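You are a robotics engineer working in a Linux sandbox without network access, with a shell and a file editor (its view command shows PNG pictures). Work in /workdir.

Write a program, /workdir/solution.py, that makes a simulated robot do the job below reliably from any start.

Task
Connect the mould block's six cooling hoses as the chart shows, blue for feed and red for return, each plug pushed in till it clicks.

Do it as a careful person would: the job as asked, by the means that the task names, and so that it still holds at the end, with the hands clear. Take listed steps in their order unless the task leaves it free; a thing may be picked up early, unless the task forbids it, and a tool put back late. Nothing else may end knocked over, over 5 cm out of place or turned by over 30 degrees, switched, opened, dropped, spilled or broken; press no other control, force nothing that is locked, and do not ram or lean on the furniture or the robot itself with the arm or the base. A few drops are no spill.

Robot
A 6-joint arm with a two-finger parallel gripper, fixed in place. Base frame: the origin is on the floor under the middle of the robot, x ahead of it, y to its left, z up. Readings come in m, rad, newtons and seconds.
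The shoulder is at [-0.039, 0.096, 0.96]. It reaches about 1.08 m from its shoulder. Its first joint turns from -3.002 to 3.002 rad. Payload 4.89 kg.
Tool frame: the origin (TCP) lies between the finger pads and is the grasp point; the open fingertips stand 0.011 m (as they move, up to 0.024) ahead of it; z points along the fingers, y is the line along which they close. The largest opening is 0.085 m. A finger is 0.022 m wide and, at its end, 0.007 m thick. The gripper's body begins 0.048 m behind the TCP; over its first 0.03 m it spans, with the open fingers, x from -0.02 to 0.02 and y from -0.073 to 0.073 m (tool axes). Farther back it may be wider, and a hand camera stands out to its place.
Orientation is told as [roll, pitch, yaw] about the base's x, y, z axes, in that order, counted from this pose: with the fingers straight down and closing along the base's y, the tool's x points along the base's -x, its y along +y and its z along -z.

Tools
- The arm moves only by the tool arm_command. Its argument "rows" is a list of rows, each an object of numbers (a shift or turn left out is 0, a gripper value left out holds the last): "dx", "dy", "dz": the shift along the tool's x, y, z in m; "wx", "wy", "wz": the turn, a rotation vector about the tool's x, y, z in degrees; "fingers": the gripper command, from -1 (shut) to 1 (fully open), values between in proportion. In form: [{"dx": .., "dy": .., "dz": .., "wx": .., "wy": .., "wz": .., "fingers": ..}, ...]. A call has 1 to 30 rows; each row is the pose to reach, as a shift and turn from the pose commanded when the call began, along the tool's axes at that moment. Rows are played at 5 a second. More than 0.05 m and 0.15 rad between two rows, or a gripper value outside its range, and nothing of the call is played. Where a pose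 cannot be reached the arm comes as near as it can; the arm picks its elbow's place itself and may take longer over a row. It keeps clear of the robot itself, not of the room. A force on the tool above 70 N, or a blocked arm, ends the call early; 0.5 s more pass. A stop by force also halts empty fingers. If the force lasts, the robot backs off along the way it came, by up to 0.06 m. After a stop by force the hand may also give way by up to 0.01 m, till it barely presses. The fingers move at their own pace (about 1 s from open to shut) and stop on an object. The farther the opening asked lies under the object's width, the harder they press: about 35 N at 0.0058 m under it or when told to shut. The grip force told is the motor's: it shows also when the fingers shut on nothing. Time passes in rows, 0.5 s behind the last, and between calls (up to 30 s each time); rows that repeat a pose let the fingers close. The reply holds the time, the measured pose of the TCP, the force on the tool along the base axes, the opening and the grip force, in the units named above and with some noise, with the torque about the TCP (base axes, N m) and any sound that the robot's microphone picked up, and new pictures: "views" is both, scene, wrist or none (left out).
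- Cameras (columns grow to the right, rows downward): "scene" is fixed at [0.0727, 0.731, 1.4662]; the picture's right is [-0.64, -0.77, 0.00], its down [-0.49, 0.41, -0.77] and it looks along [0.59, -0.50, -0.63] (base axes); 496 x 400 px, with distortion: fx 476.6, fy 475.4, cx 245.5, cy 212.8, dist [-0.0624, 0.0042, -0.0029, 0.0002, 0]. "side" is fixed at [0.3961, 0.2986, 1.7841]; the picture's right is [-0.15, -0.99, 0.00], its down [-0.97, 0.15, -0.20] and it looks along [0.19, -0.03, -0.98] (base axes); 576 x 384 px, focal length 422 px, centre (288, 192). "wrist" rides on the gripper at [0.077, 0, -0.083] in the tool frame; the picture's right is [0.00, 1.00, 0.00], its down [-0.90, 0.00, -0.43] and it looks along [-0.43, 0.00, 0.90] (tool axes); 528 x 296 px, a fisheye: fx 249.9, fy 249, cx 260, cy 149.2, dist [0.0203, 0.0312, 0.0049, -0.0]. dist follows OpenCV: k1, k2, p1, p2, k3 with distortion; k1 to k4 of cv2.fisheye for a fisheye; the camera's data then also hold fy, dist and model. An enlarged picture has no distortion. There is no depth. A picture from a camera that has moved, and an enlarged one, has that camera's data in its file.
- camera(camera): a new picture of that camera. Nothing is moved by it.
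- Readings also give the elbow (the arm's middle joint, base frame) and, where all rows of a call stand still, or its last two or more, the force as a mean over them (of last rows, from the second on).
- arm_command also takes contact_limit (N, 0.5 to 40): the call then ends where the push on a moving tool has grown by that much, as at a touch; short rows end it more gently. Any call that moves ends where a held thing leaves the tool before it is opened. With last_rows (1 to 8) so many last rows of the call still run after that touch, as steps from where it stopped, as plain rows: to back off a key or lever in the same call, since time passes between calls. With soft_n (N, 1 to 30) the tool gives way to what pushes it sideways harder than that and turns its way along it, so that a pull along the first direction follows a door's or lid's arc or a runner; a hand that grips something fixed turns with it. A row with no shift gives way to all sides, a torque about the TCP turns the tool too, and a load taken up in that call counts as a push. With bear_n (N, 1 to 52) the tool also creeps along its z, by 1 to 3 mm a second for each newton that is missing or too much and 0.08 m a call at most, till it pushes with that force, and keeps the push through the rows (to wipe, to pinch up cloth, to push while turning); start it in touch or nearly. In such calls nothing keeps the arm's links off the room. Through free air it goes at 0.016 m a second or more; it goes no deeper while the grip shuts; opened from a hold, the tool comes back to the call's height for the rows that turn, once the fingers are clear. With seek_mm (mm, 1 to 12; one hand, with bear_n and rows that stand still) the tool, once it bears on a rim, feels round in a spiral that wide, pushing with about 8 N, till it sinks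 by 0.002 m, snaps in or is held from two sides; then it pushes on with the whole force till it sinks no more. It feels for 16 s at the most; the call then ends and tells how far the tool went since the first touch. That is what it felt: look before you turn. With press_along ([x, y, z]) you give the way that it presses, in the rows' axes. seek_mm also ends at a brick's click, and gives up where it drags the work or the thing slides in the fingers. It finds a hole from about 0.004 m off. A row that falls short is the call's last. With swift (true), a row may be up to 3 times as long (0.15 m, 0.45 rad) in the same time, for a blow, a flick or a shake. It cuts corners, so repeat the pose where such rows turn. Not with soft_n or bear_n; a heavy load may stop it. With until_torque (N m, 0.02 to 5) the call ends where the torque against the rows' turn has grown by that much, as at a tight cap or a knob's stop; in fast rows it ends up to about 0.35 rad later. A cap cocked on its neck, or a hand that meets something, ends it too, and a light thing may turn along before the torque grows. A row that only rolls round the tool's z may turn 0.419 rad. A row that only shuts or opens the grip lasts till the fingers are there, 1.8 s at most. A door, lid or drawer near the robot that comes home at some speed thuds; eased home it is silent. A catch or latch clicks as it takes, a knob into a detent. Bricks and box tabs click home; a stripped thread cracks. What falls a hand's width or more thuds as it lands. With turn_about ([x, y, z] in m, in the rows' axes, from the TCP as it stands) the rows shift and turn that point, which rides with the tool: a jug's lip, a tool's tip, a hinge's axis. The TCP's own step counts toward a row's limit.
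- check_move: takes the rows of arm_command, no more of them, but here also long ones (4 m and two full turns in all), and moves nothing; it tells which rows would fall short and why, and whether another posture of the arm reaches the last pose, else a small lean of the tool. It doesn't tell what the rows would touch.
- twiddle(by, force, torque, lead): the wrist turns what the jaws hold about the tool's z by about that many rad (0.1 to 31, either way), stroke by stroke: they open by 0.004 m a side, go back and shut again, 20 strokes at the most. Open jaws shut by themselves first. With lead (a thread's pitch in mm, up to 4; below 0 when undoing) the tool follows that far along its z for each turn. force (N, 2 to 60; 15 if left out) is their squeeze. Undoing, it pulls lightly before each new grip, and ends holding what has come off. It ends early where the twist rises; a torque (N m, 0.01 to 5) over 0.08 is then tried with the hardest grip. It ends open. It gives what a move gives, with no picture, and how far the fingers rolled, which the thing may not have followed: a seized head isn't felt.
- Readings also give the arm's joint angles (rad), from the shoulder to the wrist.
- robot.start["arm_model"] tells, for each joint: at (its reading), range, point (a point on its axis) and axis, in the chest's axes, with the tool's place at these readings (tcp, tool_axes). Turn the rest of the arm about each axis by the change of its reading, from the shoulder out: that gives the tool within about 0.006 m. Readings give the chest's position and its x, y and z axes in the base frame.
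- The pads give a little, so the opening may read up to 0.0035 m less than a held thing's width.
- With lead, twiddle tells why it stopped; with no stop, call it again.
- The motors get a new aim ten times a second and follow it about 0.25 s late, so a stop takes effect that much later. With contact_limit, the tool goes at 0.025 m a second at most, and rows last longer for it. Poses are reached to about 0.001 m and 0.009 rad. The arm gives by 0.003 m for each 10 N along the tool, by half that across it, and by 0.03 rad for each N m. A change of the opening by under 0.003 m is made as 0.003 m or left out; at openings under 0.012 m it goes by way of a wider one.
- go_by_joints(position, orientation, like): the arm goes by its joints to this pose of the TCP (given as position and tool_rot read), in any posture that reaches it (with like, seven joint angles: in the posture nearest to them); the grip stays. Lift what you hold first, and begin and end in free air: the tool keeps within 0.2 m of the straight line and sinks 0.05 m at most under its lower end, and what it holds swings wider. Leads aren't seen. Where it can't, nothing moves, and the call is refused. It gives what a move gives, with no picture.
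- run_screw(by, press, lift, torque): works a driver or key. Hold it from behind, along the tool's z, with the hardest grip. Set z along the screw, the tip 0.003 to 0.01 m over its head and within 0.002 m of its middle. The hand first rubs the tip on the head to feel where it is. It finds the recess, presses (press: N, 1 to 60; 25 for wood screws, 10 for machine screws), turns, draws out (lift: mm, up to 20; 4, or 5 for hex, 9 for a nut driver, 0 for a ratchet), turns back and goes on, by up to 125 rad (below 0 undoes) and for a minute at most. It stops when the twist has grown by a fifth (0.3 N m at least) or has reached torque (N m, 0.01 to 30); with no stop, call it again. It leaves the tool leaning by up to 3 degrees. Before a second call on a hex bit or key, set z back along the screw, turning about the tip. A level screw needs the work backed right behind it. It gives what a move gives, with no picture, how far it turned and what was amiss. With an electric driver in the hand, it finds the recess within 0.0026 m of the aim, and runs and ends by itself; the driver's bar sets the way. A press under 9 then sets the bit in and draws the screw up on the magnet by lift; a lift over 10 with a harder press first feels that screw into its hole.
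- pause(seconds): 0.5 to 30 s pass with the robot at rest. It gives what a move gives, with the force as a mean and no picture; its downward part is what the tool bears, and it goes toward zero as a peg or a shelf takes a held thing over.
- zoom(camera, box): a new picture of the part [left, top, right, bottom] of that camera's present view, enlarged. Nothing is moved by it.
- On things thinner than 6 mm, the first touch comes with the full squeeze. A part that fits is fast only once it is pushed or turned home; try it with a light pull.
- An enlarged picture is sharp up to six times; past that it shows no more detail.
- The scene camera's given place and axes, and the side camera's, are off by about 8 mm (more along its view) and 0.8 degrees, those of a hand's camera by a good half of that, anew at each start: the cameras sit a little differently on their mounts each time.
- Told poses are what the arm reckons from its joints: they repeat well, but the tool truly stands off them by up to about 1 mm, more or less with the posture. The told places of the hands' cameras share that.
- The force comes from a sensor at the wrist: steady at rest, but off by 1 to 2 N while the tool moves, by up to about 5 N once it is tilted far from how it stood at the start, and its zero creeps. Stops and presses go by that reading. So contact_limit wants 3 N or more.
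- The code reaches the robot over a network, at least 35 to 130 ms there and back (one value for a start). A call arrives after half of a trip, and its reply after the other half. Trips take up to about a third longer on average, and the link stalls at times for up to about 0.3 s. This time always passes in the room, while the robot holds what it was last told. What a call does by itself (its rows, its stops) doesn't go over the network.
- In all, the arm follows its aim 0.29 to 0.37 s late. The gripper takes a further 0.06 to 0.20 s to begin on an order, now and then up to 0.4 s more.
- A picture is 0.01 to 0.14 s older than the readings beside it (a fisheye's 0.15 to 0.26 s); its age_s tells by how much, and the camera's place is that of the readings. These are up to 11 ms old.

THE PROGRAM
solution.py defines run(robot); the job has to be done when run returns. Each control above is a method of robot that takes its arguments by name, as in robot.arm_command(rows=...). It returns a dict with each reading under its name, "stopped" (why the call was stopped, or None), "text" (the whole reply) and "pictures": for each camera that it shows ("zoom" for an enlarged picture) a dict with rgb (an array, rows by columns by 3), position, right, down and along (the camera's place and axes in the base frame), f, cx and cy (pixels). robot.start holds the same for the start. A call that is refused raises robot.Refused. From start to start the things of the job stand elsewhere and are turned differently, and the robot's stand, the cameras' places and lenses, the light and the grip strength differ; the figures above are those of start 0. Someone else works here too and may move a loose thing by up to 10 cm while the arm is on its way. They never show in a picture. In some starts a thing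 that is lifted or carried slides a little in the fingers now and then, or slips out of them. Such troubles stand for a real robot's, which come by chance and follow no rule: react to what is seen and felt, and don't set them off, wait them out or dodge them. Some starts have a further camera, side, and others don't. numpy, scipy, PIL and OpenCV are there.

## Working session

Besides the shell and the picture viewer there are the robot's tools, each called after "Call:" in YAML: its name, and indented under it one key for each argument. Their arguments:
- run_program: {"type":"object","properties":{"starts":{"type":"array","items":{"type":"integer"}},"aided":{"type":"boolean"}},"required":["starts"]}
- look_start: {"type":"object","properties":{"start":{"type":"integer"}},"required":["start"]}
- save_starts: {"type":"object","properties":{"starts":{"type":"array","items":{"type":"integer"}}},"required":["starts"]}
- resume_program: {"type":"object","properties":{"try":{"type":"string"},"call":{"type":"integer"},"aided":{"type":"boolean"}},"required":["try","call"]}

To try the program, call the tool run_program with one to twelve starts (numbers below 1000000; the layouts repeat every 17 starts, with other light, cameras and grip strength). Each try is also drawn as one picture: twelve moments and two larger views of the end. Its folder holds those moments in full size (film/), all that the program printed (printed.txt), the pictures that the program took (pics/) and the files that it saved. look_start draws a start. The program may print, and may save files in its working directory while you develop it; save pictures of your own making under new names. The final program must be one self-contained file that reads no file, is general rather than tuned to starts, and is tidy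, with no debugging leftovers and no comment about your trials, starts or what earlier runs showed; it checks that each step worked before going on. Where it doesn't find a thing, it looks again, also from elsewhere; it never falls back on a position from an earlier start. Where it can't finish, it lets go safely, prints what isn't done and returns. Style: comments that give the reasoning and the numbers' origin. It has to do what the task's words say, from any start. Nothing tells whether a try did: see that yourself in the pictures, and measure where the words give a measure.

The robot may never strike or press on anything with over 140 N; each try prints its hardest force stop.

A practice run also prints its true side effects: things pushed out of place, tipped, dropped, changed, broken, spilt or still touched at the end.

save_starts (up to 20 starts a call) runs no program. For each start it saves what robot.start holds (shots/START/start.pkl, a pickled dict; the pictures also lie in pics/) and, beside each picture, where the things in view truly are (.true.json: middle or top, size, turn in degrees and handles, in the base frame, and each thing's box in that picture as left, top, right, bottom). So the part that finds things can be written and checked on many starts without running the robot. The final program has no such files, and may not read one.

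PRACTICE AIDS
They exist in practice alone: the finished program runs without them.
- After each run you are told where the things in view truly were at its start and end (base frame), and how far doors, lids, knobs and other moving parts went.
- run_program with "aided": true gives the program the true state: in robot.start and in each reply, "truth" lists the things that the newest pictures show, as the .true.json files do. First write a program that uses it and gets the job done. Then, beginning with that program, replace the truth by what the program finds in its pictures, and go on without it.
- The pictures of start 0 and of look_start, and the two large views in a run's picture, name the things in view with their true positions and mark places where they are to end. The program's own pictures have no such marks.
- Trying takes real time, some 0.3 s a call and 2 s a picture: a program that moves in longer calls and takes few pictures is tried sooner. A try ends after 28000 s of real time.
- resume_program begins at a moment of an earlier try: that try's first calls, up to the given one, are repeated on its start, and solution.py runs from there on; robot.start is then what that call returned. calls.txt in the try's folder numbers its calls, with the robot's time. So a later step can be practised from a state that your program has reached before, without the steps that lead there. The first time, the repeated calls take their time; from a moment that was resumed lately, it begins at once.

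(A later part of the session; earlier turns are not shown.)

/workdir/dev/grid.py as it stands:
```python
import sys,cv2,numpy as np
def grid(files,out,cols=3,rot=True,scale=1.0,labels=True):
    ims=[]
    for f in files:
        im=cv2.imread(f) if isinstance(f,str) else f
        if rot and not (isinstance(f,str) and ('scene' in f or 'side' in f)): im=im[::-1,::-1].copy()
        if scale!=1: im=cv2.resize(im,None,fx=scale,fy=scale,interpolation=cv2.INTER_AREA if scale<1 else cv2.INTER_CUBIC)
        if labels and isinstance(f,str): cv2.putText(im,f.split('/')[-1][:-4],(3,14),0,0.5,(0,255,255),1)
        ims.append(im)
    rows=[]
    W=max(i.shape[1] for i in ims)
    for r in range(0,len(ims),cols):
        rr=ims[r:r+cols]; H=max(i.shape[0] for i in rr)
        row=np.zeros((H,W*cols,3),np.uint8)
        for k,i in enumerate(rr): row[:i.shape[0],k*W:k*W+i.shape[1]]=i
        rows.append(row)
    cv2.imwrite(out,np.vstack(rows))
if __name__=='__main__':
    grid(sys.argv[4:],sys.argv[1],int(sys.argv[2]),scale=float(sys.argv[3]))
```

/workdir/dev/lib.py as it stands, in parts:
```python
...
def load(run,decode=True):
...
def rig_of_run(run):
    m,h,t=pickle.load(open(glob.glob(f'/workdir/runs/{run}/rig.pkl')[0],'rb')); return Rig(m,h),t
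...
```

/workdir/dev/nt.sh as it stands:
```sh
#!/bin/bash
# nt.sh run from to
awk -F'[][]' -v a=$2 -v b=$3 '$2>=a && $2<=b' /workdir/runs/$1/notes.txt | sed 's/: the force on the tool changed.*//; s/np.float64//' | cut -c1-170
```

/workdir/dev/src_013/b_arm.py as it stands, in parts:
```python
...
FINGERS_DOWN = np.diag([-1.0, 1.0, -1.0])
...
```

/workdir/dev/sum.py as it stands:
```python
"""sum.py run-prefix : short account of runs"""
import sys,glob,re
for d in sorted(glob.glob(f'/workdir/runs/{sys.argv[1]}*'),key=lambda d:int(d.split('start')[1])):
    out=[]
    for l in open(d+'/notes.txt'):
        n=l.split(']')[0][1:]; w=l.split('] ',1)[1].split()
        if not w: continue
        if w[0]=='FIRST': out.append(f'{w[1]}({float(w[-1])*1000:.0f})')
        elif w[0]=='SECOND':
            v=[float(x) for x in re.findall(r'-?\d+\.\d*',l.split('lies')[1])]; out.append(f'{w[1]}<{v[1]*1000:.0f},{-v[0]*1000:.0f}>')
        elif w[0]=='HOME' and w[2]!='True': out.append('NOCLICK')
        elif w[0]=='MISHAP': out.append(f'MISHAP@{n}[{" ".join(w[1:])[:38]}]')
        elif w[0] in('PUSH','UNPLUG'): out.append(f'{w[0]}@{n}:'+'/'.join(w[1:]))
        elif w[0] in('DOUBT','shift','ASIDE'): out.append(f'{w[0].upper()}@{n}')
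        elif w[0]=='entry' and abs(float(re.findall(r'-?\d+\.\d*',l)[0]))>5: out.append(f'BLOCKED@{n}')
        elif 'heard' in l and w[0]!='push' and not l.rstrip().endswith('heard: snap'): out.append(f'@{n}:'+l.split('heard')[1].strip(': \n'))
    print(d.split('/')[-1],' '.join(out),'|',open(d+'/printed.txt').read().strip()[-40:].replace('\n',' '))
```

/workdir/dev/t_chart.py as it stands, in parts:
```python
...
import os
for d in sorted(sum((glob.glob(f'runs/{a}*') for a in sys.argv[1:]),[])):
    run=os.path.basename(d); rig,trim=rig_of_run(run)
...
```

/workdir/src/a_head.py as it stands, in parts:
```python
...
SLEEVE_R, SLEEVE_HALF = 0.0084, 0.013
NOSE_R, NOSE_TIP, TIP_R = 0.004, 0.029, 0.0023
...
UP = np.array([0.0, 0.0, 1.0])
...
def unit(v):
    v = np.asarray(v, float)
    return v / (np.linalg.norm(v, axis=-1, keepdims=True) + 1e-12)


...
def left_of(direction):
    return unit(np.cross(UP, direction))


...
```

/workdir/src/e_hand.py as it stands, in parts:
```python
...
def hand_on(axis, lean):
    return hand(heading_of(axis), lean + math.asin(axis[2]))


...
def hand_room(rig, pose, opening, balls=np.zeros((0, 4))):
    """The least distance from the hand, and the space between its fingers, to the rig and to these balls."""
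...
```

```bash
cd /workdir && python3 dev/sum.py 020; grep -B6 -A6 "passed its limit" runs/020_start22/notes.txt | cut -c1-200
```

```text
020_start18 6(80) D<91,36> E(-75) 4<-87,47> 5(105) F<106,54> B(110) 1<105,41> 2(-75) C<-86,37> 3(-55) A<-53,27> |  hoses are connected as the chart shows.
020_start22 D(-80) 6<-100,37> 4(65) E<73,31> F(-110) MISHAP@149[stopped in row 3: the force on the too] PUSH@157:F/1.7 5<-80,41> ASIDE@177 5<-145,111> 1(-80) B<-90,31> C(110) 2<122,68> 3(-55) A<-59,28> |  hoses are connected as the chart shows.
020_start26 6(80) D<92,32> 4(70) E<81,35> 5(105) F<106,47> B(80) DOUBT@211 1<91,33> C(110) 2<135,75> 3(-55) A<-58,28> |  hoses are connected as the chart shows.
020_start28 6(100) D<98,38> E(-75) 4<-86,42> 5(110) F<106,51> 1(-80) B<-91,33> C(110) 2<120,63> 3(-50) A<-60,28> |  hoses are connected as the chart shows.
020_start29 D(-80) 6<-96,46> E(-80) 4<-92,43> F(-105) 5<-77,33> ASIDE@157 5<-102,47> 1(-80) BLOCKED@221 BLOCKED@225 BLOCKED@229 B<-90,32> 2(-75) BLOCKED@285 C<-81,33> 3(-55) A<-60,28> |  hoses are connected as the chart shows.
020_start30 6(80) D<95,37> 4(65) E<74,32> F(-100) 5<-80,34> ASIDE@155 5<-111,58> MISHAP@179[something is in the fingers' way] 5<-110,58> ASIDE@186 MISHAP@191[something is in the fingers' way] 5<-109,58> ASIDE@199 MISHAP@204[something is in the fingers' way] 5<-110,54> ASIDE@212 MISHAP@217[something is in the fingers' way] 5<-108,54> ASIDE@225 MISHAP@230[something is in the fingers' way] 5<-109,53> ASIDE@238 MISHAP@243[something is in the fingers' way] 5<-109,51> ASIDE@251 MISHAP@256[something is in the fingers' way] PUSH@264:6/1.5 5<-110,50> 1(-80) B<-92,32> C(110) ASIDE@372 DOUBT@393 C(110) DOUBT@427 DOUBT@433 DOUBT@445 DOUBT@457 DOUBT@469 ASIDE@481 NOCLICK @489:pop 2(-80) C<-137,94> ASIDE@531 C<-80,244>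 ASIDE@548 MISHAP@556[stopped in row 15: the force on the to] C<-104,226> ASIDE@565 DOUBT@582 C<-59,259> ASIDE@588 DOUBT@606 A(65) ASIDE@612 A(65) ASIDE@633 DOUBT@654 3(-55) A<-69,35> | Not done: the blue hose from 2 to C.
020_start31 D(-90) 6<-98,33> 4(65) E<74,31> F(-110) 5<-92,48> ASIDE@158 MISHAP@163[something is in the fingers' way] 5<-98,48> 1(-80) B<-92,33> C(110) 2<123,69> NOCLICK PUSH@308:2/4.8 3(-55) A<-60,28> |  hoses are connected as the chart shows.
020_start32 6(80) D<86,28> E(-80) 4<-87,41> 5(110) F<106,49> B(75) 1<90,31> BLOCKED@227 2(-75) C<-83,35> DOUBT@288 A(50) ASIDE@294 A(50) 3<68,32> |  hoses are connected as the chart shows.
020_start33 D(-80) 6<-99,31> 4(65) E<73,31> F(-110) MISHAP@141[the plug sits too askew in the fingers] F(-110) ASIDE@155 5(110) ASIDE@177 5(105) F<112,66> MISHAP@236[the plug sits too askew in the fingers] F<113,68> ASIDE@246 DOUBT@264 F<128,73> ASIDE@270 F<106,44> MISHAP@299[the plug sits too askew in the fingers] F<105,46> ASIDE@308 F<118,60> ASIDE@326 F<152,140> ASIDE@344 F<146,135> ASIDE@361 F<147,127> ASIDE@378 F<148,151> ASIDE@395 F<149,131> ASIDE@412 F<143,117> ASIDE@429 MISHAP@434[something is in the fingers' way] B(110) 1<95,47> C(110) 2<123,68> A(40) ASIDE@553 3(-50) ASIDE@575 3(-50) ASIDE@596 3(-50) A<-61,34> | Not done: the red hose from F to 5.
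020_start40 D(-65) 6<-88,22> 4(100) E<118,64> ASIDE@103 E<154,134> 5(105) ASIDE@146 5(105) F<105,51> NOCLICK PUSH@220:F/5.5 B(75) 1<86,40> BLOCKED@287 2(-80) C<-83,35> A(50) ASIDE@350 3(-50) A<-63,35> |  hoses are connected as the chart shows.
[143] held [-0.0048 -0.0004  0.0191  0.1674  0.0038] 0.55 [0.55 0.55 0.55 0.55]
[143] mouth F [-0.0063  0.2499  0.25  ] 1.0
[145] held [-0.0048 -0.0006  0.0194  0.1676 -0.0022] 0.59 [0.59 0.59 0.59 0.59]
[145] mouth F [-0.0063  0.2499 -0.05  ] 0.99
[147] entry [-0.34 -0.42 -0.49]
[148] push 0.019 [-18.46  -2.05   3.78] 13.2 
[149]     t=318.1 F=[-25.57, 2.31, 12.79] w=0.0168 stopped in row 3: the force on the tool passed its limit at 70 N (the readings are from after the stop); the commanded pose is now the measured one
[149] MISHAP stopped in row 3: the force on the tool passed its limit at 70 N (the readings are from after the stop); the commanded pose is now the measured one
[157] LOOK boo boo rD6 rE4 rFo ro?
[157] PUSH F 1.7
[160] refit [0. 0. 0.] 0.0 0.02 0.99
[160] hold 1.1 6.7 0.0288 [-0.0075 -0.0006  0.021 ] 0.36 roll -0.0
[162] descent False -1.0 [-1.4 -0.2  1. ]
[166] held [-0.0076 -0.0005  0.0207  0.3413  0.018 ] 0.49 [0.49 0.49 0.49 0.49]
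```

```bash
cd /workdir && dev/nt.sh 020_start33 128 142; dev/nt.sh 020_start33 225 237; dev/nt.sh 020_start33 288 300; dev/nt.sh 020_start29 208 240; cat > /tmp/a.py <<'EOF'
exec(open('/workdir/dev/lib.py').read())
for run,name,x in (('020_start22','F',[-0.0048,-0.0006,0.0194,0.1676]),('020_start33','F',[-0.0048,-0.0006,0.0194,0.24]),('020_start40','F',[-0.0048,-0.0006,0.0194,0.24]),('020_start30','A',[-0.0048,-0.0006,0.0194,0.24])):
    rig,trim=rig_of_run(run); inward=rig.inward[name]
    print(run,'F vs 4',(rig.sockets['F']-rig.sockets['4'])@np.array([rig.ahead,rig.left]).T,'A vs 3',(rig.sockets['A']-rig.sockets['3'])@np.array([rig.ahead,rig.left]).T,np.round(np.array(list(rig.headings.values())),3))
    for lean in (0.12,x[3],0.26,0.36):
      out=[]
      for roll in (-0.2,-0.1,0,0.1,0.2):
        axes=Rotation.from_rotvec(roll*inward).as_matrix()@hand_on(inward,lean)
        pose=(rig.sockets[name]-SLEEVE_HALF*inward-axes@np.array(x[:3]),axes)
        out.append(round(1000*hand_room(rig,pose,0.0168),1))
      print('   lean',lean,out)
EOF
python3 /tmp/a.py
```

```text
[129] refit [0.1443 0.0339 0.4861] 0.001 0.01 1.0
[129] hold 0.0 5.7 0.0288 [-0.0039  0.0004  0.0192] 0.26 roll 0.0
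[131]     t=271.8 F=[-0.5, 0.0, -0.7] w=0.0289 stopped in row 15
[131] descent True -1.9 [-0.5  0.  -0.7]
[141] held [-0.0057  0.0001  0.0195  0.1743  0.0045] 0.54 [0.54 0.54 0.54 0.54]
[141] mouth F [ 0.0181 -0.1992  0.1   ] 0.9
[141] MISHAP the plug sits too askew in the fingers
[225] LOOK boo boo rD6 rE4 r5o
[225] SECOND F lies [-0.0659  0.1125 -0.0372] 0.57 0.23 0.92
[228] refit [ 0.1783 -0.0494  0.3898] -0.001 0.22 0.99
[228] hold 0.2 4.5 0.0238 [-0.0039  0.0003  0.0192] 0.26 roll 0.0
[230] descent False -2.7 [ 0.  -1.4 -1.1]
[236] held [-0.0051  0.0003  0.0185  0.25    0.0072] 0.56 [0.56 0.56 0.56 0.56]
[236] mouth F [ 0.0045 -0.0498  0.25  ] 0.94
[236] MISHAP the plug sits too askew in the fingers
[288] LOOK boo rD6 rE4 r5o
[288] SECOND F lies [-0.0442  0.1061 -0.0395] 0.57 0.02 0.93
[291] refit [ 0.3252 -0.0083  0.5755] 0.008 0.01 1.0
[291] hold 0.2 4.6 0.0238 [-0.0039  0.0003  0.0192] 0.26 roll 0.0
[293] descent False -1.5 [-1.4 -1.8  3.4]
[299] held [-0.0044  0.0003  0.0202  0.2216 -0.0062] 0.57 [0.57 0.57 0.57 0.57]
[299] mouth F [-0.009   0.0996  0.1   ] 0.9
[299] MISHAP the plug sits too askew in the fingers
[208] refit [-0.03    0.1309  0.9927] 0.004 -0.0 1.0
[208] hold 0.0 16.6 0.0288 [-0.0039  0.0004  0.0192] 0.26 roll 0.0
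[210] descent False -2.1 [0.1 0.2 0.8]
[219] held [-0.0045  0.0002  0.0217  0.2367 -0.0025] 0.55 [0.55 0.55 0.55 0.55]
[219] mouth 1 [-0.    0.25  0.4 ] 0.96
[221] entry [-7.66 -0.56  0.95]
[223] held [-0.0041  0.0001  0.0215  0.2351 -0.004 ] 0.55 [0.55 0.55 0.55 0.55]
[223] mouth 1 [-0.    0.25  0.4 ] 0.96
[225] entry [-11.15  -2.95   1.3 ]
[227] held [-0.0042  0.0003  0.0217  0.2325 -0.0043] 0.54 [0.54 0.54 0.54 0.54]
[227] mouth 1 [-0.   0.1  0.4] 0.95
[229] entry [-9.76 -0.82  1.01]
[231] held [-0.0047  0.0003  0.0218  0.2265 -0.0003] 0.53 [0.53 0.53 0.53 0.53]
[231] mouth 1 [-0.   0.1  0.4] 0.96
[233] entry [-2.26  1.98 -1.12]
[234] push 0.019 [-18.56  -0.39  -0.5 ] 12.9 
[235] push 0.0215 [-22.59  -1.77  -0.13] 14.1 
[236]     t=522.5 F=[-16.04, 0.81, -1.38] w=0.0168  heard: snap
[236] push 0.024 [-15.8    0.73  -1.06] 18.5 heard: snap
[239] HOME 1 True
020_start22 F vs 4 [0.013  0.0587] A vs 3 [ 0.0073 -0.0561] [-0.002  0.025 -0.002]
   lean 0.12 [np.float64(5.0), np.float64(5.0), np.float64(2.0), np.float64(-2.4), np.float64(-7.1)]
   lean 0.1676 [np.float64(6.2), np.float64(6.2), np.float64(2.4), np.float64(-2.0), np.float64(-6.8)]
   lean 0.26 [np.float64(5.9), np.float64(5.9), np.float64(2.7), np.float64(-1.7), np.float64(-3.0)]
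   lean 0.36 [np.float64(5.7), np.float64(5.7), np.float64(3.2), np.float64(1.6), np.float64(1.5)]
020_start33 F vs 4 [0.0333 0.0624] A vs 3 [ 0.013  -0.0535] [-0.001  0.09  -0.   ]
   lean 0.12 [np.float64(5.0), np.float64(3.8), np.float64(-0.1), np.float64(-4.5), np.float64(-9.3)]
   lean 0.24 [np.float64(6.0), np.float64(2.4), np.float64(-1.6), np.float64(-6.0), np.float64(-10.0)]
   lean 0.26 [np.float64(5.9), np.float64(2.1), np.float64(-1.9), np.float64(-6.3), np.float64(-9.2)]
   lean 0.36 [np.float64(5.1), np.float64(0.3), np.float64(-3.7), np.float64(-4.9), np.float64(-6.5)]
020_start40 F vs 4 [0.0176 0.0614] A vs 3 [-0.0045 -0.0546] [-0.003  0.097 -0.002]
   lean 0.12 [np.float64(5.0), np.float64(4.1), np.float64(1.0), np.float64(-2.4), np.float64(-7.1)]
   lean 0.24 [np.float64(6.0), np.float64(6.0), np.float64(2.7), np.float64(-1.7), np.float64(-6.5)]
   lean 0.26 [np.float64(5.9), np.float64(5.9), np.float64(2.7), np.float64(-1.7), np.float64(-6.5)]
   lean 0.36 [np.float64(5.7), np.float64(5.7), np.float64(2.7), np.float64(-1.7), np.float64(-6.5)]
020_start30 F vs 4 [-0.0013  0.0486] A vs 3 [-0.0075 -0.0666] [-0.001  0.027  0.   ]
   lean 0.12 [np.float64(5.1), np.float64(5.3), np.float64(5.4), np.float64(5.0), np.float64(5.0)]
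   lean 0.24 [np.float64(6.0), np.float64(6.0), np.float64(6.0), np.float64(6.0), np.float64(6.0)]
   lean 0.26 [np.float64(5.9), np.float64(5.9), np.float64(5.9), np.float64(5.9), np.float64(5.9)]
   lean 0.36 [np.float64(5.7), np.float64(5.7), np.float64(5.7), np.float64(5.7), np.float64(5.7)]
```

```bash
cd /workdir && cat > /tmp/a.py <<'EOF'
exec(open('/workdir/dev/lib.py').read())
for run,name,a,b in (('020_start29','1',216,240),('020_start29','2',280,293),('020_start32','B',222,234),('020_start40','1',282,294)):
    rig,trim=rig_of_run(run); print(run,name)
    for n,nm,args,o in load(run,False):
        if a<=n<b and nm=='arm_command':
            print(n,np.round(1000*(np.array(o['position'])-rig.sockets[name]),1),o['tool_rot'],o.get('mean force'),o['ft_torque'],len(args['rows']))
EOF
python3 /tmp/a.py; grep -B3 "^\[285\] entry" runs/020_start29/notes.txt;  grep -B3 -A3 "^\[227\] entry" runs/020_start32/notes.txt;  grep -B3 -A3 "^\[287\] entry" runs/020_start40/notes.txt; python3 dev/t_held.py 020_start29:219,231,283 020_start32:225 020_start40:285 > /dev/null
```

```text
020_start29 1
216 [-56.9  -3.   72.3] [0.005, -0.265, -0.007] None [-0.03, -0.01, 0.01] 18
217 [-56.3  -2.7  19.9] [0.005, -0.265, -0.007] [0.21, 0.28, 0.03] [-0.04, 0.07, 0.0] 14
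219 [-42.9  -0.3  22.4] [0.0, -0.244, -0.005] [-0.12, 0.33, -0.25] [-0.06, -0.08, -0.01] 6
220 [-36.2  -0.3  22.7] [-0.002, -0.237, -0.005] [-7.78, -0.23, 0.7] [-0.14, 0.12, -0.07] 6
221 [-58.2  -0.7  21.8] [0.0, -0.244, -0.005] [0.63, 0.45, -0.07] [-0.08, 0.05, -0.01] 8
223 [-42.1  -0.8  22.4] [0.0, -0.244, -0.005] [-0.17, 0.82, -0.17] [-0.17, -0.02, -0.03] 6
224 [-36.1  -0.3  22.8] [-0.002, -0.235, -0.007] [-11.32, -2.13, 1.13] [-0.14, 0.11, -0.1] 6
225 [-56.8  -1.   21.8] [0.005, -0.239, -0.007] [0.25, 0.48, -0.11] [-0.12, 0.0, -0.02] 8
227 [-42.7  -0.7  22.5] [0.005, -0.239, -0.007] [-0.07, 0.54, 0.0] [-0.12, -0.01, -0.02] 6
228 [-36.3  -0.5  23. ] [0.005, -0.232, -0.005] [-9.83, -0.28, 1.01] [-0.15, 0.08, -0.03] 6
229 [-57.3  -1.   22.1] [0.005, -0.239, -0.007] [0.3, 0.46, -0.01] [-0.09, 0.03, -0.01] 8
231 [-43.3  -0.7  22.5] [0.001, -0.227, -0.005] [-0.24, 0.08, -0.32] [-0.02, -0.05, 0.0] 6
232 [-34.   -0.4  21.5] [0.003, -0.222, -0.004] [-2.5, 2.06, -1.44] [-0.02, 0.03, 0.07] 6
233 [-25.3  -0.1  21.1] [0.005, -0.213, 0.0] [-18.8, -0.31, -0.82] [-0.14, 0.4, -0.03] 7
234 [-24.1   0.2  20.9] [0.004, -0.21, -0.002] [-22.83, -1.69, -0.45] [-0.09, 0.42, -0.05] 3
235 [-19.8  -0.1  20.2] [0.007, -0.215, 0.0] [-16.04, 0.81, -1.38] [-0.07, 0.25, 0.02] 3
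236 [-20.   -0.2  19.9] [0.009, -0.225, 0.0] None [-0.01, 0.12, 0.08] 2
237 [-19.9  -0.2  20. ] [0.009, -0.225, 0.0] [-0.55, 0.51, 0.06] [-0.1, -0.06, -0.02] 3
238 [-42.2  -1.  121.2] [0.004, -0.232, 0.0] None [-0.06, 0.04, -0.03] 21
239 [ -82.4 -185.9  224.6] [0.249, 0.145, -0.005] [-0.98, 0.15, 0.39] [-0.08, -0.03, -0.02] 8
020_start29 2
280 [-56.1  -2.3  70.8] [0.005, -0.272, -0.007] None [-0.06, 0.04, 0.01] 18
281 [-55.9  -1.9  19. ] [0.003, -0.272, -0.007] [0.0, 0.22, 0.17] [-0.08, -0.01, 0.0] 14
283 [-42.6  -1.   21.1] [0.004, -0.246, -0.007] [-0.09, 0.67, -0.4] [-0.1, -0.06, -0.02] 6
284 [-35.4  -0.1  21.5] [0.004, -0.241, -0.005] [-6.93, -0.41, 1.2] [0.03, 0.08, 0.01] 6
285 [-57.3  -0.6  20.2] [0.004, -0.246, -0.007] [0.32, 0.4, -0.07] [-0.1, 0.04, 0.0] 8
287 [-41.9  -0.6  20.1] [0.004, -0.246, -0.007] [0.09, 0.33, -0.13] [-0.07, 0.04, -0.01] 6
288 [-33.4  -0.5  19.6] [0.003, -0.241, -0.005] [-2.74, 2.29, -1.68] [-0.11, 0.07, 0.03] 6
289 [-24.    0.2  19.3] [0.002, -0.227, -0.005] [-18.26, -1.07, -0.89] [-0.08, 0.32, -0.04] 7
290 [-19.5  -0.   18.9] [0.001, -0.234, -0.005] [-13.17, -0.62, -0.43] [-0.08, 0.2, -0.02] 3
291 [-19.6  -0.1  18.8] [0.003, -0.237, -0.003] None [-0.09, 0.12, 0.03] 1
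292 [-19.6  -0.   18.8] [0.003, -0.237, -0.003] [-0.38, 0.55, 0.26] [-0.11, -0.02, -0.01] 3
020_start32 B
222 [-59.  192.   68.8] [0.0, -0.368, -0.002] None [0.17, 0.06, 0.11] 22
223 [-58.3 192.4  17.5] [0.0, -0.368, -0.002] [0.71, -1.44, 0.72] [0.07, 0.12, 0.1] 14
225 [-43.3 192.7  17. ] [-0.003, -0.384, -0.005] [0.53, -1.46, 0.11] [0.04, 0.08, 0.1] 6
226 [-35.1 193.2  17.8] [-0.004, -0.379, -0.005] [-4.78, -1.88, 0.7] [0.09, 0.07, 0.05] 6
227 [-23.5 193.5  17.8] [-0.004, -0.373, -0.002] [-13.51, -4.08, 1.41] [0.06, 0.34, 0.04] 7
228 [-23.6 193.4  17.7] [-0.002, -0.377, -0.002] None [0.08, 0.26, 0.08] 1
229 [-23.6 193.4  17.7] [-0.002, -0.377, 0.0] [0.03, -1.01, 0.52] [0.12, 0.07, 0.01] 3
230 [-60.4 193.9 114.5] [0.002, -0.384, -0.002] None [0.09, 0.12, 0.0] 21
231 [-82.5   7.7 223.1] [0.253, 0.15, -0.004] [-0.88, -0.36, 0.05] [0.03, 0.0, -0.05] 8
233 [-185.6   74.6  189.9] [0.0, -0.253, -0.003] [0.58, -1.15, 0.89] [0.12, 0.1, 0.01] 7
020_start40 1
282 [-55.    1.5  68. ] [0.0, -0.265, 0.0] None [0.02, -0.03, 0.08] 22
283 [-55.2   1.5  16.9] [0.002, -0.264, 0.0] [0.39, -0.76, -0.2] [0.02, -0.02, 0.09] 14
285 [-40.6   1.2  17.4] [0.004, -0.244, 0.002] [0.33, -0.4, -0.25] [-0.07, 0.0, 0.06] 6
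286 [-32.1   0.7  18. ] [0.0, -0.241, 0.0] [-5.04, -4.25, 1.11] [-0.11, 0.08, -0.06] 6
287 [-22.6   0.4  18.2] [-0.006, -0.232, -0.001] [-18.95, -8.69, 2.75] [-0.15, 0.22, -0.12] 7
288 [-18.6   0.4  17.8] [-0.003, -0.236, -0.002] [-17.27, -7.48, 2.75] [-0.15, 0.09, -0.12] 3
289 [-18.6   0.3  17.7] [-0.002, -0.241, -0.002] None [-0.1, 0.06, -0.06] 1
290 [-18.7   0.3  17.6] [-0.002, -0.243, -0.002] [-0.15, -0.09, 0.11] [-0.05, -0.01, -0.02] 3
291 [-43.3   1.3 118.9] [-0.002, -0.243, -0.002] None [-0.07, 0.02, -0.01] 21
292 [ -81.2 -183.4  222.7] [0.253, 0.148, 0.004] [-0.86, 0.47, 0.32] [-0.2, -0.03, 0.04] 8
[274] descent False -2.4 [-0.3  0.5  1.3]
[283] held [-0.0043 -0.0002  0.0207  0.2394 -0.0003] 0.52 [0.52 0.52 0.52 0.52]
[283] mouth 2 [ 0.   -0.05  0.4 ] 0.97
[285] entry [-6.84 -1.08  1.6 ]
[219] descent False -2.6 [-0.4 -0.9  3.6]
[225] held [0.0001 0.0008 0.0187 0.3821 0.0105] 0.48 [0.48 0.48 0.48 0.48]
[225] mouth 1 [ 0.0001  0.4    -0.05  ] 0.99
[227] entry [-5.31 -0.42  0.59]
[228]     t=494.4 F=[-13.51, -4.08, 1.41] w=0.0169  heard: snap
[228] push 0.019 [-14.04  -2.62   1.3 ] 15.9 heard: snap
[231] HOME 1 True
[279] descent False -2.6 [-0.4 -1.2  2.9]
[285] held [-0.0024  0.0002  0.0185  0.2446  0.0043] 0.53 [0.53 0.53 0.53 0.53]
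[285] mouth 1 [0.0015 0.55   0.1   ] 0.97
[287] entry [-5.37 -3.85  1.36]
[288] push 0.019 [-19.28  -8.29   3.  ] 13.0 
[289]     t=664.9 F=[-17.27, -7.48, 2.75] w=0.0168  heard: snap
[289] push 0.0215 [-17.6   -7.08   3.  ] 17.1 heard: snap
```

View /workdir/view/g.png

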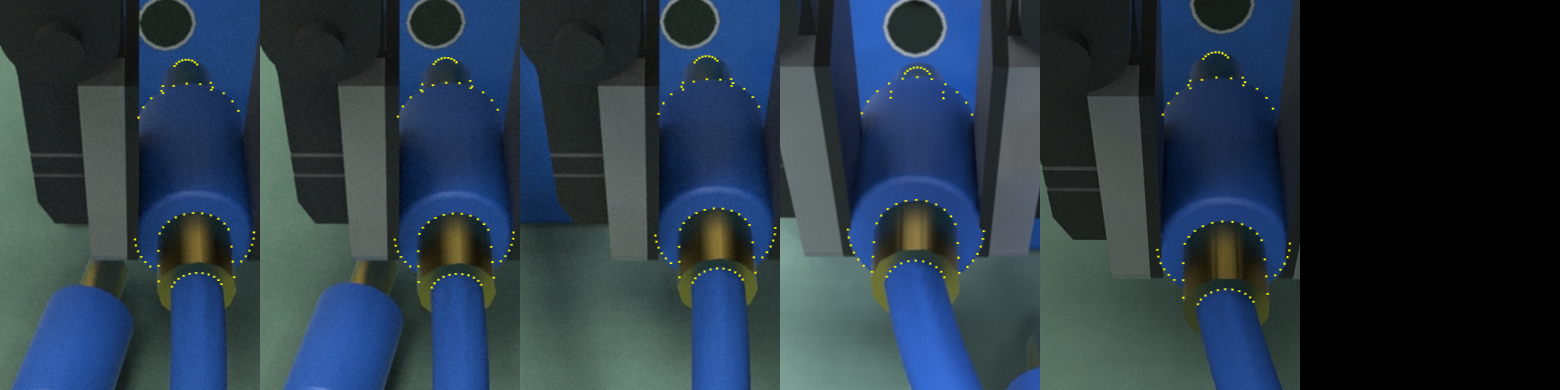

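```bash
cd /workdir && cat > dev/t_aim.py <<'EOF'
exec(open('/workdir/dev/lib.py').read())
import re,os
for d in sorted(sum((glob.glob(f'runs/{a}*') for a in sys.argv[1:]),[])):
    run=os.path.basename(d); rig,trim=rig_of_run(run); L={n:o for n,nm,a,o in load(run,False)}
    E=[]; F=[]; G=[]; prior=None
    for l in open(d+'/notes.txt'):
        n=int(l[1:l.index(']')]); w=l.split()[1]
        nums=lambda: np.array([float(t) for t in re.search(r'\[([^\]]*)\]',l[l.index(']')+1:]).group(1).split()])
        if w=='hold': prior=nums(); ok=False
        if w=='held': x=nums()
        if w=='mouth': name=l.split()[2]; mouth=rig.sockets[name]+nums()/1000
        if w=='entry': f=nums(); ok=True
        if w=='push' and 'snap' in l and ok:
            o=L[n+1]; p=np.array(o['position']); R=Rotation.from_euler('xyz',o['tool_rot']).as_matrix()@FINGERS_DOWN
            c=p+R@x[:3]; i=rig.inward[name]
            E.append(1000*(c+SLEEVE_HALF*i-mouth)@np.array([i,left_of(i),UP]).T); F.append(f); G.append(1000*(x[:3]-prior)); ok=False
    if E: print(run,len(E),'home err',np.round(np.median(E,0),1),'sd',np.round(np.std(E,0),1),'entry',np.round(np.mean(F,0),1),'grip-prior',np.round(np.median(G,0),1),'trim',np.round(trim*1000,1))
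EOF
python3 dev/t_aim.py 019 020
```

```text
019_start20 11 home err [ 1.2  0.1 -0.2] sd [0.7 0.4 0.6] entry [-0.9 -0.2  0.5] grip-prior [-1.  0.  1.] trim [ 5.4 -1.  -4.2  8.6 -2.8 -0.3]
019_start21 10 home err [ 2.1  0.2 -0.3] sd [1.  0.3 0.9] entry [-0.5  0.2  0.5] grip-prior [-1.3 -0.1  0.5] trim [ 0.3  0.3 -3.8  4.   6.5 -1.3]
019_start23 11 home err [ 1.5  0.1 -0.1] sd [0.4 0.7 0.8] entry [-0.5  0.  -0.1] grip-prior [-1.1  0.   0.5] trim [ 2.4 -4.9 -1.3  5.6  2.5  5. ]
019_start24 12 home err [ 2.4  0.1 -0.2] sd [0.9 0.5 0.7] entry [-0.9 -0.2  0.1] grip-prior [-0.6 -0.   0.3] trim [-3.   0.4 -7.3 -5.3  2.8  1.9]
019_start25 12 home err [ 1.   0.1 -0.2] sd [1.3 0.2 0.7] entry [-1.8  0.   0.4] grip-prior [-0.8  0.1 -0.6] trim [-1.2  3.3  1.4 -6.1 -0.9  0.1]
020_start18 12 home err [ 1.6 -0.   0. ] sd [1.  0.4 0.7] entry [-0.4 -0.  -0.1] grip-prior [-2.1 -0.   0.5] trim [ 0.5  2.8 -4.  -0.8 -0.8 12.3]
020_start22 11 home err [ 1.9  0.1 -0.1] sd [1.1 0.5 0.7] entry [-0.8 -0.2  0.1] grip-prior [-1.2  0.   0.2] trim [-1.8 -2.5  0.8  3.9 -3.3 -6.5]
020_start26 12 home err [ 2.  -0.1 -0.4] sd [1.1 0.3 0.5] entry [-1.  -0.1  0.6] grip-prior [-0.4 -0.  -0.7] trim [-4.1  3.9  1.8  2.4  0.6 -7.4]
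020_start28 12 home err [ 1.8 -0.  -0.5] sd [0.8 1.2 0.6] entry [-1.2 -0.3  0.4] grip-prior [-0.8  0.   0. ] trim [-5.6  0.9 -6.1 -1.7  6.3  5.7]
020_start29 12 home err [ 3.  -0.5 -0.2] sd [0.9 0.3 0.9] entry [-1.1  0.7 -0.7] grip-prior [-1.  -0.   0.2] trim [-8.4  1.6  7.6 -0.5  9.4  3.4]
020_start30 12 home err [ 2.   0.2 -0.2] sd [0.4 0.5 0.5] entry [-0.5 -0.   0.2] grip-prior [-0.8  0.  -0.1] trim [  0.5 -10.8   4.9   8.2   1.5   9.1]
020_start31 11 home err [ 2.2  0.2 -0.1] sd [1.  0.5 0.9] entry [-0.8  0.4  0.3] grip-prior [-1.2  0.   0.4] trim [ 4.8 -1.7  1.1  3.1  1.4  1.6]
020_start32 12 home err [ 1.5  0.1 -0.1] sd [1.1 0.3 0.8] entry [-1.7 -0.1  0.5] grip-prior [-0.8 -0.1 -0.1] trim [  1.5  -0.4  -2.5 -13.2  -5.6   5.5]
020_start33 11 home err [ 1.7 -0.2  0.1] sd [0.5 0.5 0.7] entry [-0.8 -0.1  0.2] grip-prior [-1.   0.2  0.3] trim [ 0.1  0.9  5.2 -3.3 -1.  -2.3]
020_start40 11 home err [ 1.7  0.  -0.3] sd [0.6 0.4 0.5] entry [-1.1 -0.6  0.3] grip-prior [-0.7  0.   0.2] trim [-4.8 -2.3 -1.8 -7.7 -1.6  3.2]
```

```bash
cd /workdir && cat > dev/t_aim2.py <<'EOF'
exec(open('/workdir/dev/lib.py').read())
import re,os
rows=[]
for d in sorted(sum((glob.glob(f'runs/{a}*') for a in sys.argv[1:]),[])):
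    run=os.path.basename(d); rig,trim=rig_of_run(run); L={n:o for n,nm,a,o in load(run,False)}
    for l in open(d+'/notes.txt'):
        n=int(l[1:l.index(']')]); w=l.split()[1]
        nums=lambda: np.array([float(t) for t in re.search(r'\[([^\]]*)\]',l[l.index(']')+1:]).group(1).split()])
        if w=='held': x=nums()
        if w=='mouth': name=l.split()[2]; mouth=rig.sockets[name]+nums()/1000
        if w=='entry':
            f=nums(); i=rig.inward[name]; B=np.array([i,left_of(i),UP]).T; e=[]
            for m in (n-2,n-1):
                o=L[m]; p=np.array(o['position']); R=Rotation.from_euler('xyz',o['tool_rot']).as_matrix()@FINGERS_DOWN
                tip=p+R@(x[:3]+NOSE_TIP*unit([-math.cos(x[3]),x[4],math.sin(x[3])])); e+=list(1000*(tip-mouth)@B)
            rows.append(e+list(f@B)+[x[3],x[4]*1000,int(run.split('start')[1]),n])
A=np.array(rows); np.set_printoptions(precision=2)
print(len(A),'mean',A.mean(0)[:11],'\nsd',A.std(0)[:11])
print('corr y',np.corrcoef(A[:,1],A[:,7])[0,1],'z',np.corrcoef(A[:,2],A[:,8])[0,1], 'slope',np.corrcoef(A[:,10],A[:,7])[0,1])
print(A[np.argsort(A[:,6])[:16]])
EOF
python3 dev/t_aim2.py 019 020
```

```text
182 mean [-5.11 -0.06 -0.01  4.06 -0.04  0.07 -1.11 -0.05  0.22  0.25 -0.15] 
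sd [0.59 0.57 0.67 0.58 0.4  0.56 1.59 0.81 0.79 0.06 6.76]
corr y -0.4567729465546344 z -0.29471734710649294 slope -0.21530261050098312
[[ -3.95  -1.29   2.34   1.87  -0.92   2.4  -11.15  -2.95   1.3    0.24  -4.    29.   225.  ]
 [ -4.5   -0.78   2.16   1.76  -0.5    2.39  -9.76  -0.82   1.01   0.23  -4.3   29.   229.  ]
 [ -4.31  -0.65   2.2    2.25  -0.7    2.23  -7.66  -0.56   0.95   0.24  -2.5   29.   221.  ]
 [ -4.41  -1.35   1.82   2.69  -0.37   2.03  -6.84  -1.08   1.6    0.24  -0.3   29.   285.  ]
 [ -4.77   1.15  -0.11   3.68   0.5    0.39  -5.36  -3.87   1.36   0.24   4.3   40.   287.  ]
 [ -3.77  -0.41  -0.31   4.34   0.06   0.31  -5.31  -0.42   0.59   0.38  10.5   32.   227.  ]
 [ -3.67  -0.2    0.63   4.76   0.08   0.69  -4.79  -1.68   0.87   0.24   3.9   32.   253.  ]
 [ -5.07   0.04  -0.85   3.75   0.05   0.6   -3.97  -0.26   2.93   0.35   2.3   21.   394.  ]
 [ -4.91   0.67  -0.47   3.97   0.1   -0.02  -3.95  -2.19   1.58   0.38   2.    26.   336.  ]
 [ -5.16   0.17  -0.78   3.64   0.03   0.42  -3.59  -1.78   1.66   0.35  12.3   32.   355.  ]
 [ -4.49   0.01   0.46   4.61   0.11   0.96  -3.45  -0.4    1.63   0.27   3.7   25.   294.  ]
 [ -6.18   0.87  -0.83   3.12   0.29  -0.53  -3.11  -1.54   2.33   0.4    7.9   24.   407.  ]
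 [ -4.42  -0.69  -0.37   4.34  -0.09   0.96  -2.83  -0.32   1.69   0.26  -1.7   25.   217.  ]
 [ -4.32  -1.03   1.34   4.09  -0.89   0.65  -2.83   1.96  -1.55   0.24  -5.1   29.   289.  ]
 [ -5.18   1.26   0.63   3.52   0.14   0.93  -2.65  -1.41   1.27   0.24  -1.3   20.    65.  ]
 [ -4.76  -0.7   -0.23   3.53  -0.22  -1.35  -2.64   0.74  -1.67   0.17   1.5   25.    39.  ]]
```

```bash
cd /workdir && dev/nt.sh 020_start30 155 232 | grep -v "t=" ; dev/nt.sh 020_start30 372 612 | grep -v "t=\|push\|held\|mouth\|refit\|entry\|descent"; python3 dev/plan.py 020_start30:155,172,372,393,399,427,481,531,548,588 c2 k0.8
```

```text
[155] LOOK bo? bo? rD6 rE4 rFo ro?
[155] SECOND 5 lies [-0.0337 -0.0795 -0.0375] -0.27 0.15 0.93
[155] ASIDE None [0.6706 0.0038 0.7515]
[155] hose hold -3.4 0.141 [0.5348 0.0369 0.7685] 0.11 ([], [])
[159] descent False -0.8 [-0.1  0.3  0.6]
[161] place ((2.4), array([-25.2708,   6.8394, -24.013 ]), -1.08)
[173] LOOK bo? boo rD6 rE4 rFo
[173] SECOND 5 lies [-0.058  -0.1106 -0.0396] -0.65 0.02 0.94
[176] refit [ 0.8255 -0.3181 -0.0399] -0.009 0.0 1.0
[176] hold 5.4 1.1 0.0238 [-0.0036 -0.001   0.0215] 0.12 roll -0.18
[178] descent True 12.0 [0.6 0.2 2.9]
[179] descent True 3.7 [0.  0.  4.6]
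[179] MISHAP something is in the fingers' way
[186] LOOK boo rD6 rE4 rFo
[186] SECOND 5 lies [-0.0578 -0.1095 -0.0396] -0.65 0.03 0.98
[186] ASIDE None [ 0.6466 -0.0262  0.7494]
[186] hose hold -9.4 0.053 [0.604  0.005  0.7458] -0.12 ([], [(0.075), np.float64(0.09), np.float64(0.1)])
[190] descent True 10.3 [ 1.7 -1.8  3.3]
[191] descent True 6.7 [ 2.9 -1.6  4.2]
[191] MISHAP something is in the fingers' way
[199] LOOK boo rD6 rE4 rFo
[199] SECOND 5 lies [-0.0581 -0.1087 -0.039 ] -0.64 0.02 0.98
[199] ASIDE None [ 0.6463 -0.0254  0.7499]
[199] hose hold -9.7 0.112 [0.5544 0.0381 0.7457] 0.02 ([], [(0.075), np.float64(0.09)])
[203] descent True 6.4 [2.9 0.2 2.7]
[204] descent True 5.9 [ 2.8 -0.3  2.6]
[204] MISHAP something is in the fingers' way
[212] LOOK bo? bo? rD6 rE4 rFo
[212] SECOND 5 lies [-0.0537 -0.1096 -0.0401] -0.6 -0.0 0.98
[212] ASIDE None [ 0.6507 -0.0263  0.7489]
[212] hose hold -11.0 0.073 [0.5913 0.0153 0.7444] -0.0 ([], [(0.075)])
[216] descent True 6.4 [ 2.3 -2.4  3.5]
[217] descent True 5.2 [ 2.3 -2.3  4.5]
[217] MISHAP something is in the fingers' way
[225] LOOK boo rD6 rE4 rFo
[225] SECOND 5 lies [-0.0544 -0.1083 -0.04  ] -0.59 0.01 0.98
[225] ASIDE None [ 0.65  -0.025  0.749]
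[225] hose hold -11.1 0.088 [0.5791 0.0263 0.7444] -0.15 ([], [(0.08)])
[229] descent True 17.0 [ 1.4 -0.6  3.4]
[230] descent True 16.2 [0.5 0.6 4.2]
[230] MISHAP something is in the fingers' way
[372] LOOK b1B boo boo rDE rF?
[372]   option C [0.5661 0.3327 0.7491] cost 33.5 room -3.2 landing 0.11 6.6 ridden 18.6 outlook 0.0
[372]   option 2 [0.5547 0.3782 0.75  ] cost 35.7 room -5.1 landing -0.08 14.6 ridden 18.8 outlook 0.0
[372]   option C [0.5167 0.22   0.7497] cost 39.0 room -6.0 landing 0.11 6.6 ridden 14.4 outlook 11.4
[372]   option 2 [0.4945 0.2205 0.7511] cost 35.9 room -7.1 landing -0.08 14.6 ridden 10.1 outlook 11.4
[372] FIRST C [0.5661 0.3327 0.7491] 0.11
[372] ASIDE None [0.5661 0.3327 0.7491]
[372] hose hold 10.0 0.122 [0.449  0.2982 0.7444] 0.01 ([(0.04), np.float64(0.075), np.float64(0.295)], [])
[378] place ((9.3), array([  21.354 , -288.3964,    0.    ]), 1.22)
[393] LOOK b1B bo? rDE rFo
[399] LOOK b1B bo? rDE ro?
[399]   option C [0.4796 0.1279 0.7494] cost 6.8 room 5.6 landing 0.11 5.9 ridden 0.0 outlook 0.0
[399] FIRST C [0.4796 0.1279 0.7494] 0.11
[402] hold 0.2 5.6 0.0238 [-0.0039 -0.0001  0.0192] 0.26 roll 0.0
[421] HOME C True
[427] LOOK b1B bC? boo boo rD? rE? rF?
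[433] LOOK b1B bC? boo bo? rDo rE?
[445] LOOK b1B bC? boo boo rD? rE? ro?
[457] LOOK b1B bC? bo? boo rD? rE4 rF5
[469] LOOK b1B bC? boo bo? rDo rE?
[481] LOOK b1B bC? boo boo rDo rE4 rF5 ro?
[481] ASIDE C [0.6877 0.2178 0.7892]
[484] hold 0.0 5.1 0.0288 [-0.0039 -0.0001  0.0192] 0.26 roll 0.0
[488] HOME C False
[489] place ((2.5), array([-160.1188,    3.7149,  -39.8374]), -0.78)
[504] LOOK b1B boo boo rDE rFo
[504]   option 2 [0.5386 0.1433 0.7515] cost 45.6 room -13.3 landing -0.08 14.6 ridden 20.6 outlook 0.0
[504]   option 2 [0.5084 0.4252 0.7497] cost 0.0 room 17.5 landing -0.08 14.6 ridden 0.0 outlook 0.0
[504]   option C [0.5617 0.1516 0.75  ] cost 62.6 room -17.6 landing 0.08 -17.1 ridden 20.4 outlook 0.0
[504]   option C [0.5692 0.1985 0.7492] cost 11.1 room 6.1 landing 0.08 -17.1 ridden 0.0 outlook 0.0
[504] FIRST 2 [0.5084 0.4252 0.7497] -0.08
[507] hold 0.0 17.2 0.0288 [-0.0038 -0.0001  0.0195] 0.26 roll -0.0
[525] HOME 2 True
[531] LOOK b1B b2o boo rDE rFo
[531] SECOND C lies [-0.094  -0.1373 -0.0335] -1.34 0.39 0.57
[531] ASIDE None [0.6117 0.2826 0.7555]
[531] hose hold 9.7 0.061 [0.5967 0.3359 0.7815] 0.54 ([], [])
[537] place ((14.1), array([-110.4812,   37.1782,  -37.0772]), -0.56)
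[548] LOOK b1B b2o boo rDE rFo
[548] SECOND C lies [-0.2435 -0.0805 -0.0361] -2.86 0.3 0.87
[548] ASIDE None [0.4623 0.3394 0.7528]
[548] hose hold 15.4 0.114 [0.5382 0.3994 0.8135] 0.08 ([], [])
[554] place ((12.9), array([-72.8211,  17.0489, -69.0855]), 0.96)
[556] MISHAP stopped in row 15
[565] LOOK b1B b2o boo rDE rF?
[565] SECOND C lies [-0.2265 -0.1037 -0.0374] -2.42 0.25 0.9
[565] ASIDE None [0.4792 0.3162 0.7516]
[565] hose hold 14.0 0.052 [0.5157 0.3508 0.7643] -0.42 ([], [])
[571] place ((12.3), array([-30.6153,  17.2699, -19.8662]), 0.52)
[582] LOOK b1B b2o boo bo? rDE rF?
[588] LOOK b1B b2o boo rDo rEo
[588] SECOND C lies [-0.2587 -0.0592 -0.0371] -2.85 0.23 0.84
[588] ASIDE None [0.4471 0.3607 0.7518]
[588] hose hold 13.9 0.052 [0.4946 0.3768 0.7646] -0.43 ([], [])
[594] place ((11.7), array([ -9.5757,  -8.8387, -20.2002]), 0.95)
[606] LOOK b1B b2o boo bo? rDE rFo
[612] LOOK b1B b2o boo rDo rE?
[612]   option 3 [0.5398 0.1431 0.7512] cost 20.4 room -5.7 landing -0.055 2.0 ridden 0.0 outlook 0.0
[612]   option A [0.5624 0.1518 0.7504] cost 16.6 room -5.5 landing 0.065 5.1 ridden 0.0 outlook 0.0
[612] FIRST A [0.5624 0.1518 0.7504] 0.065
[612] ASIDE None [0.5624 0.1518 0.7504]
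[612] hose hold 14.2 0.132 [0.4753 0.2504 0.7548] 0.03 ([], [])
```

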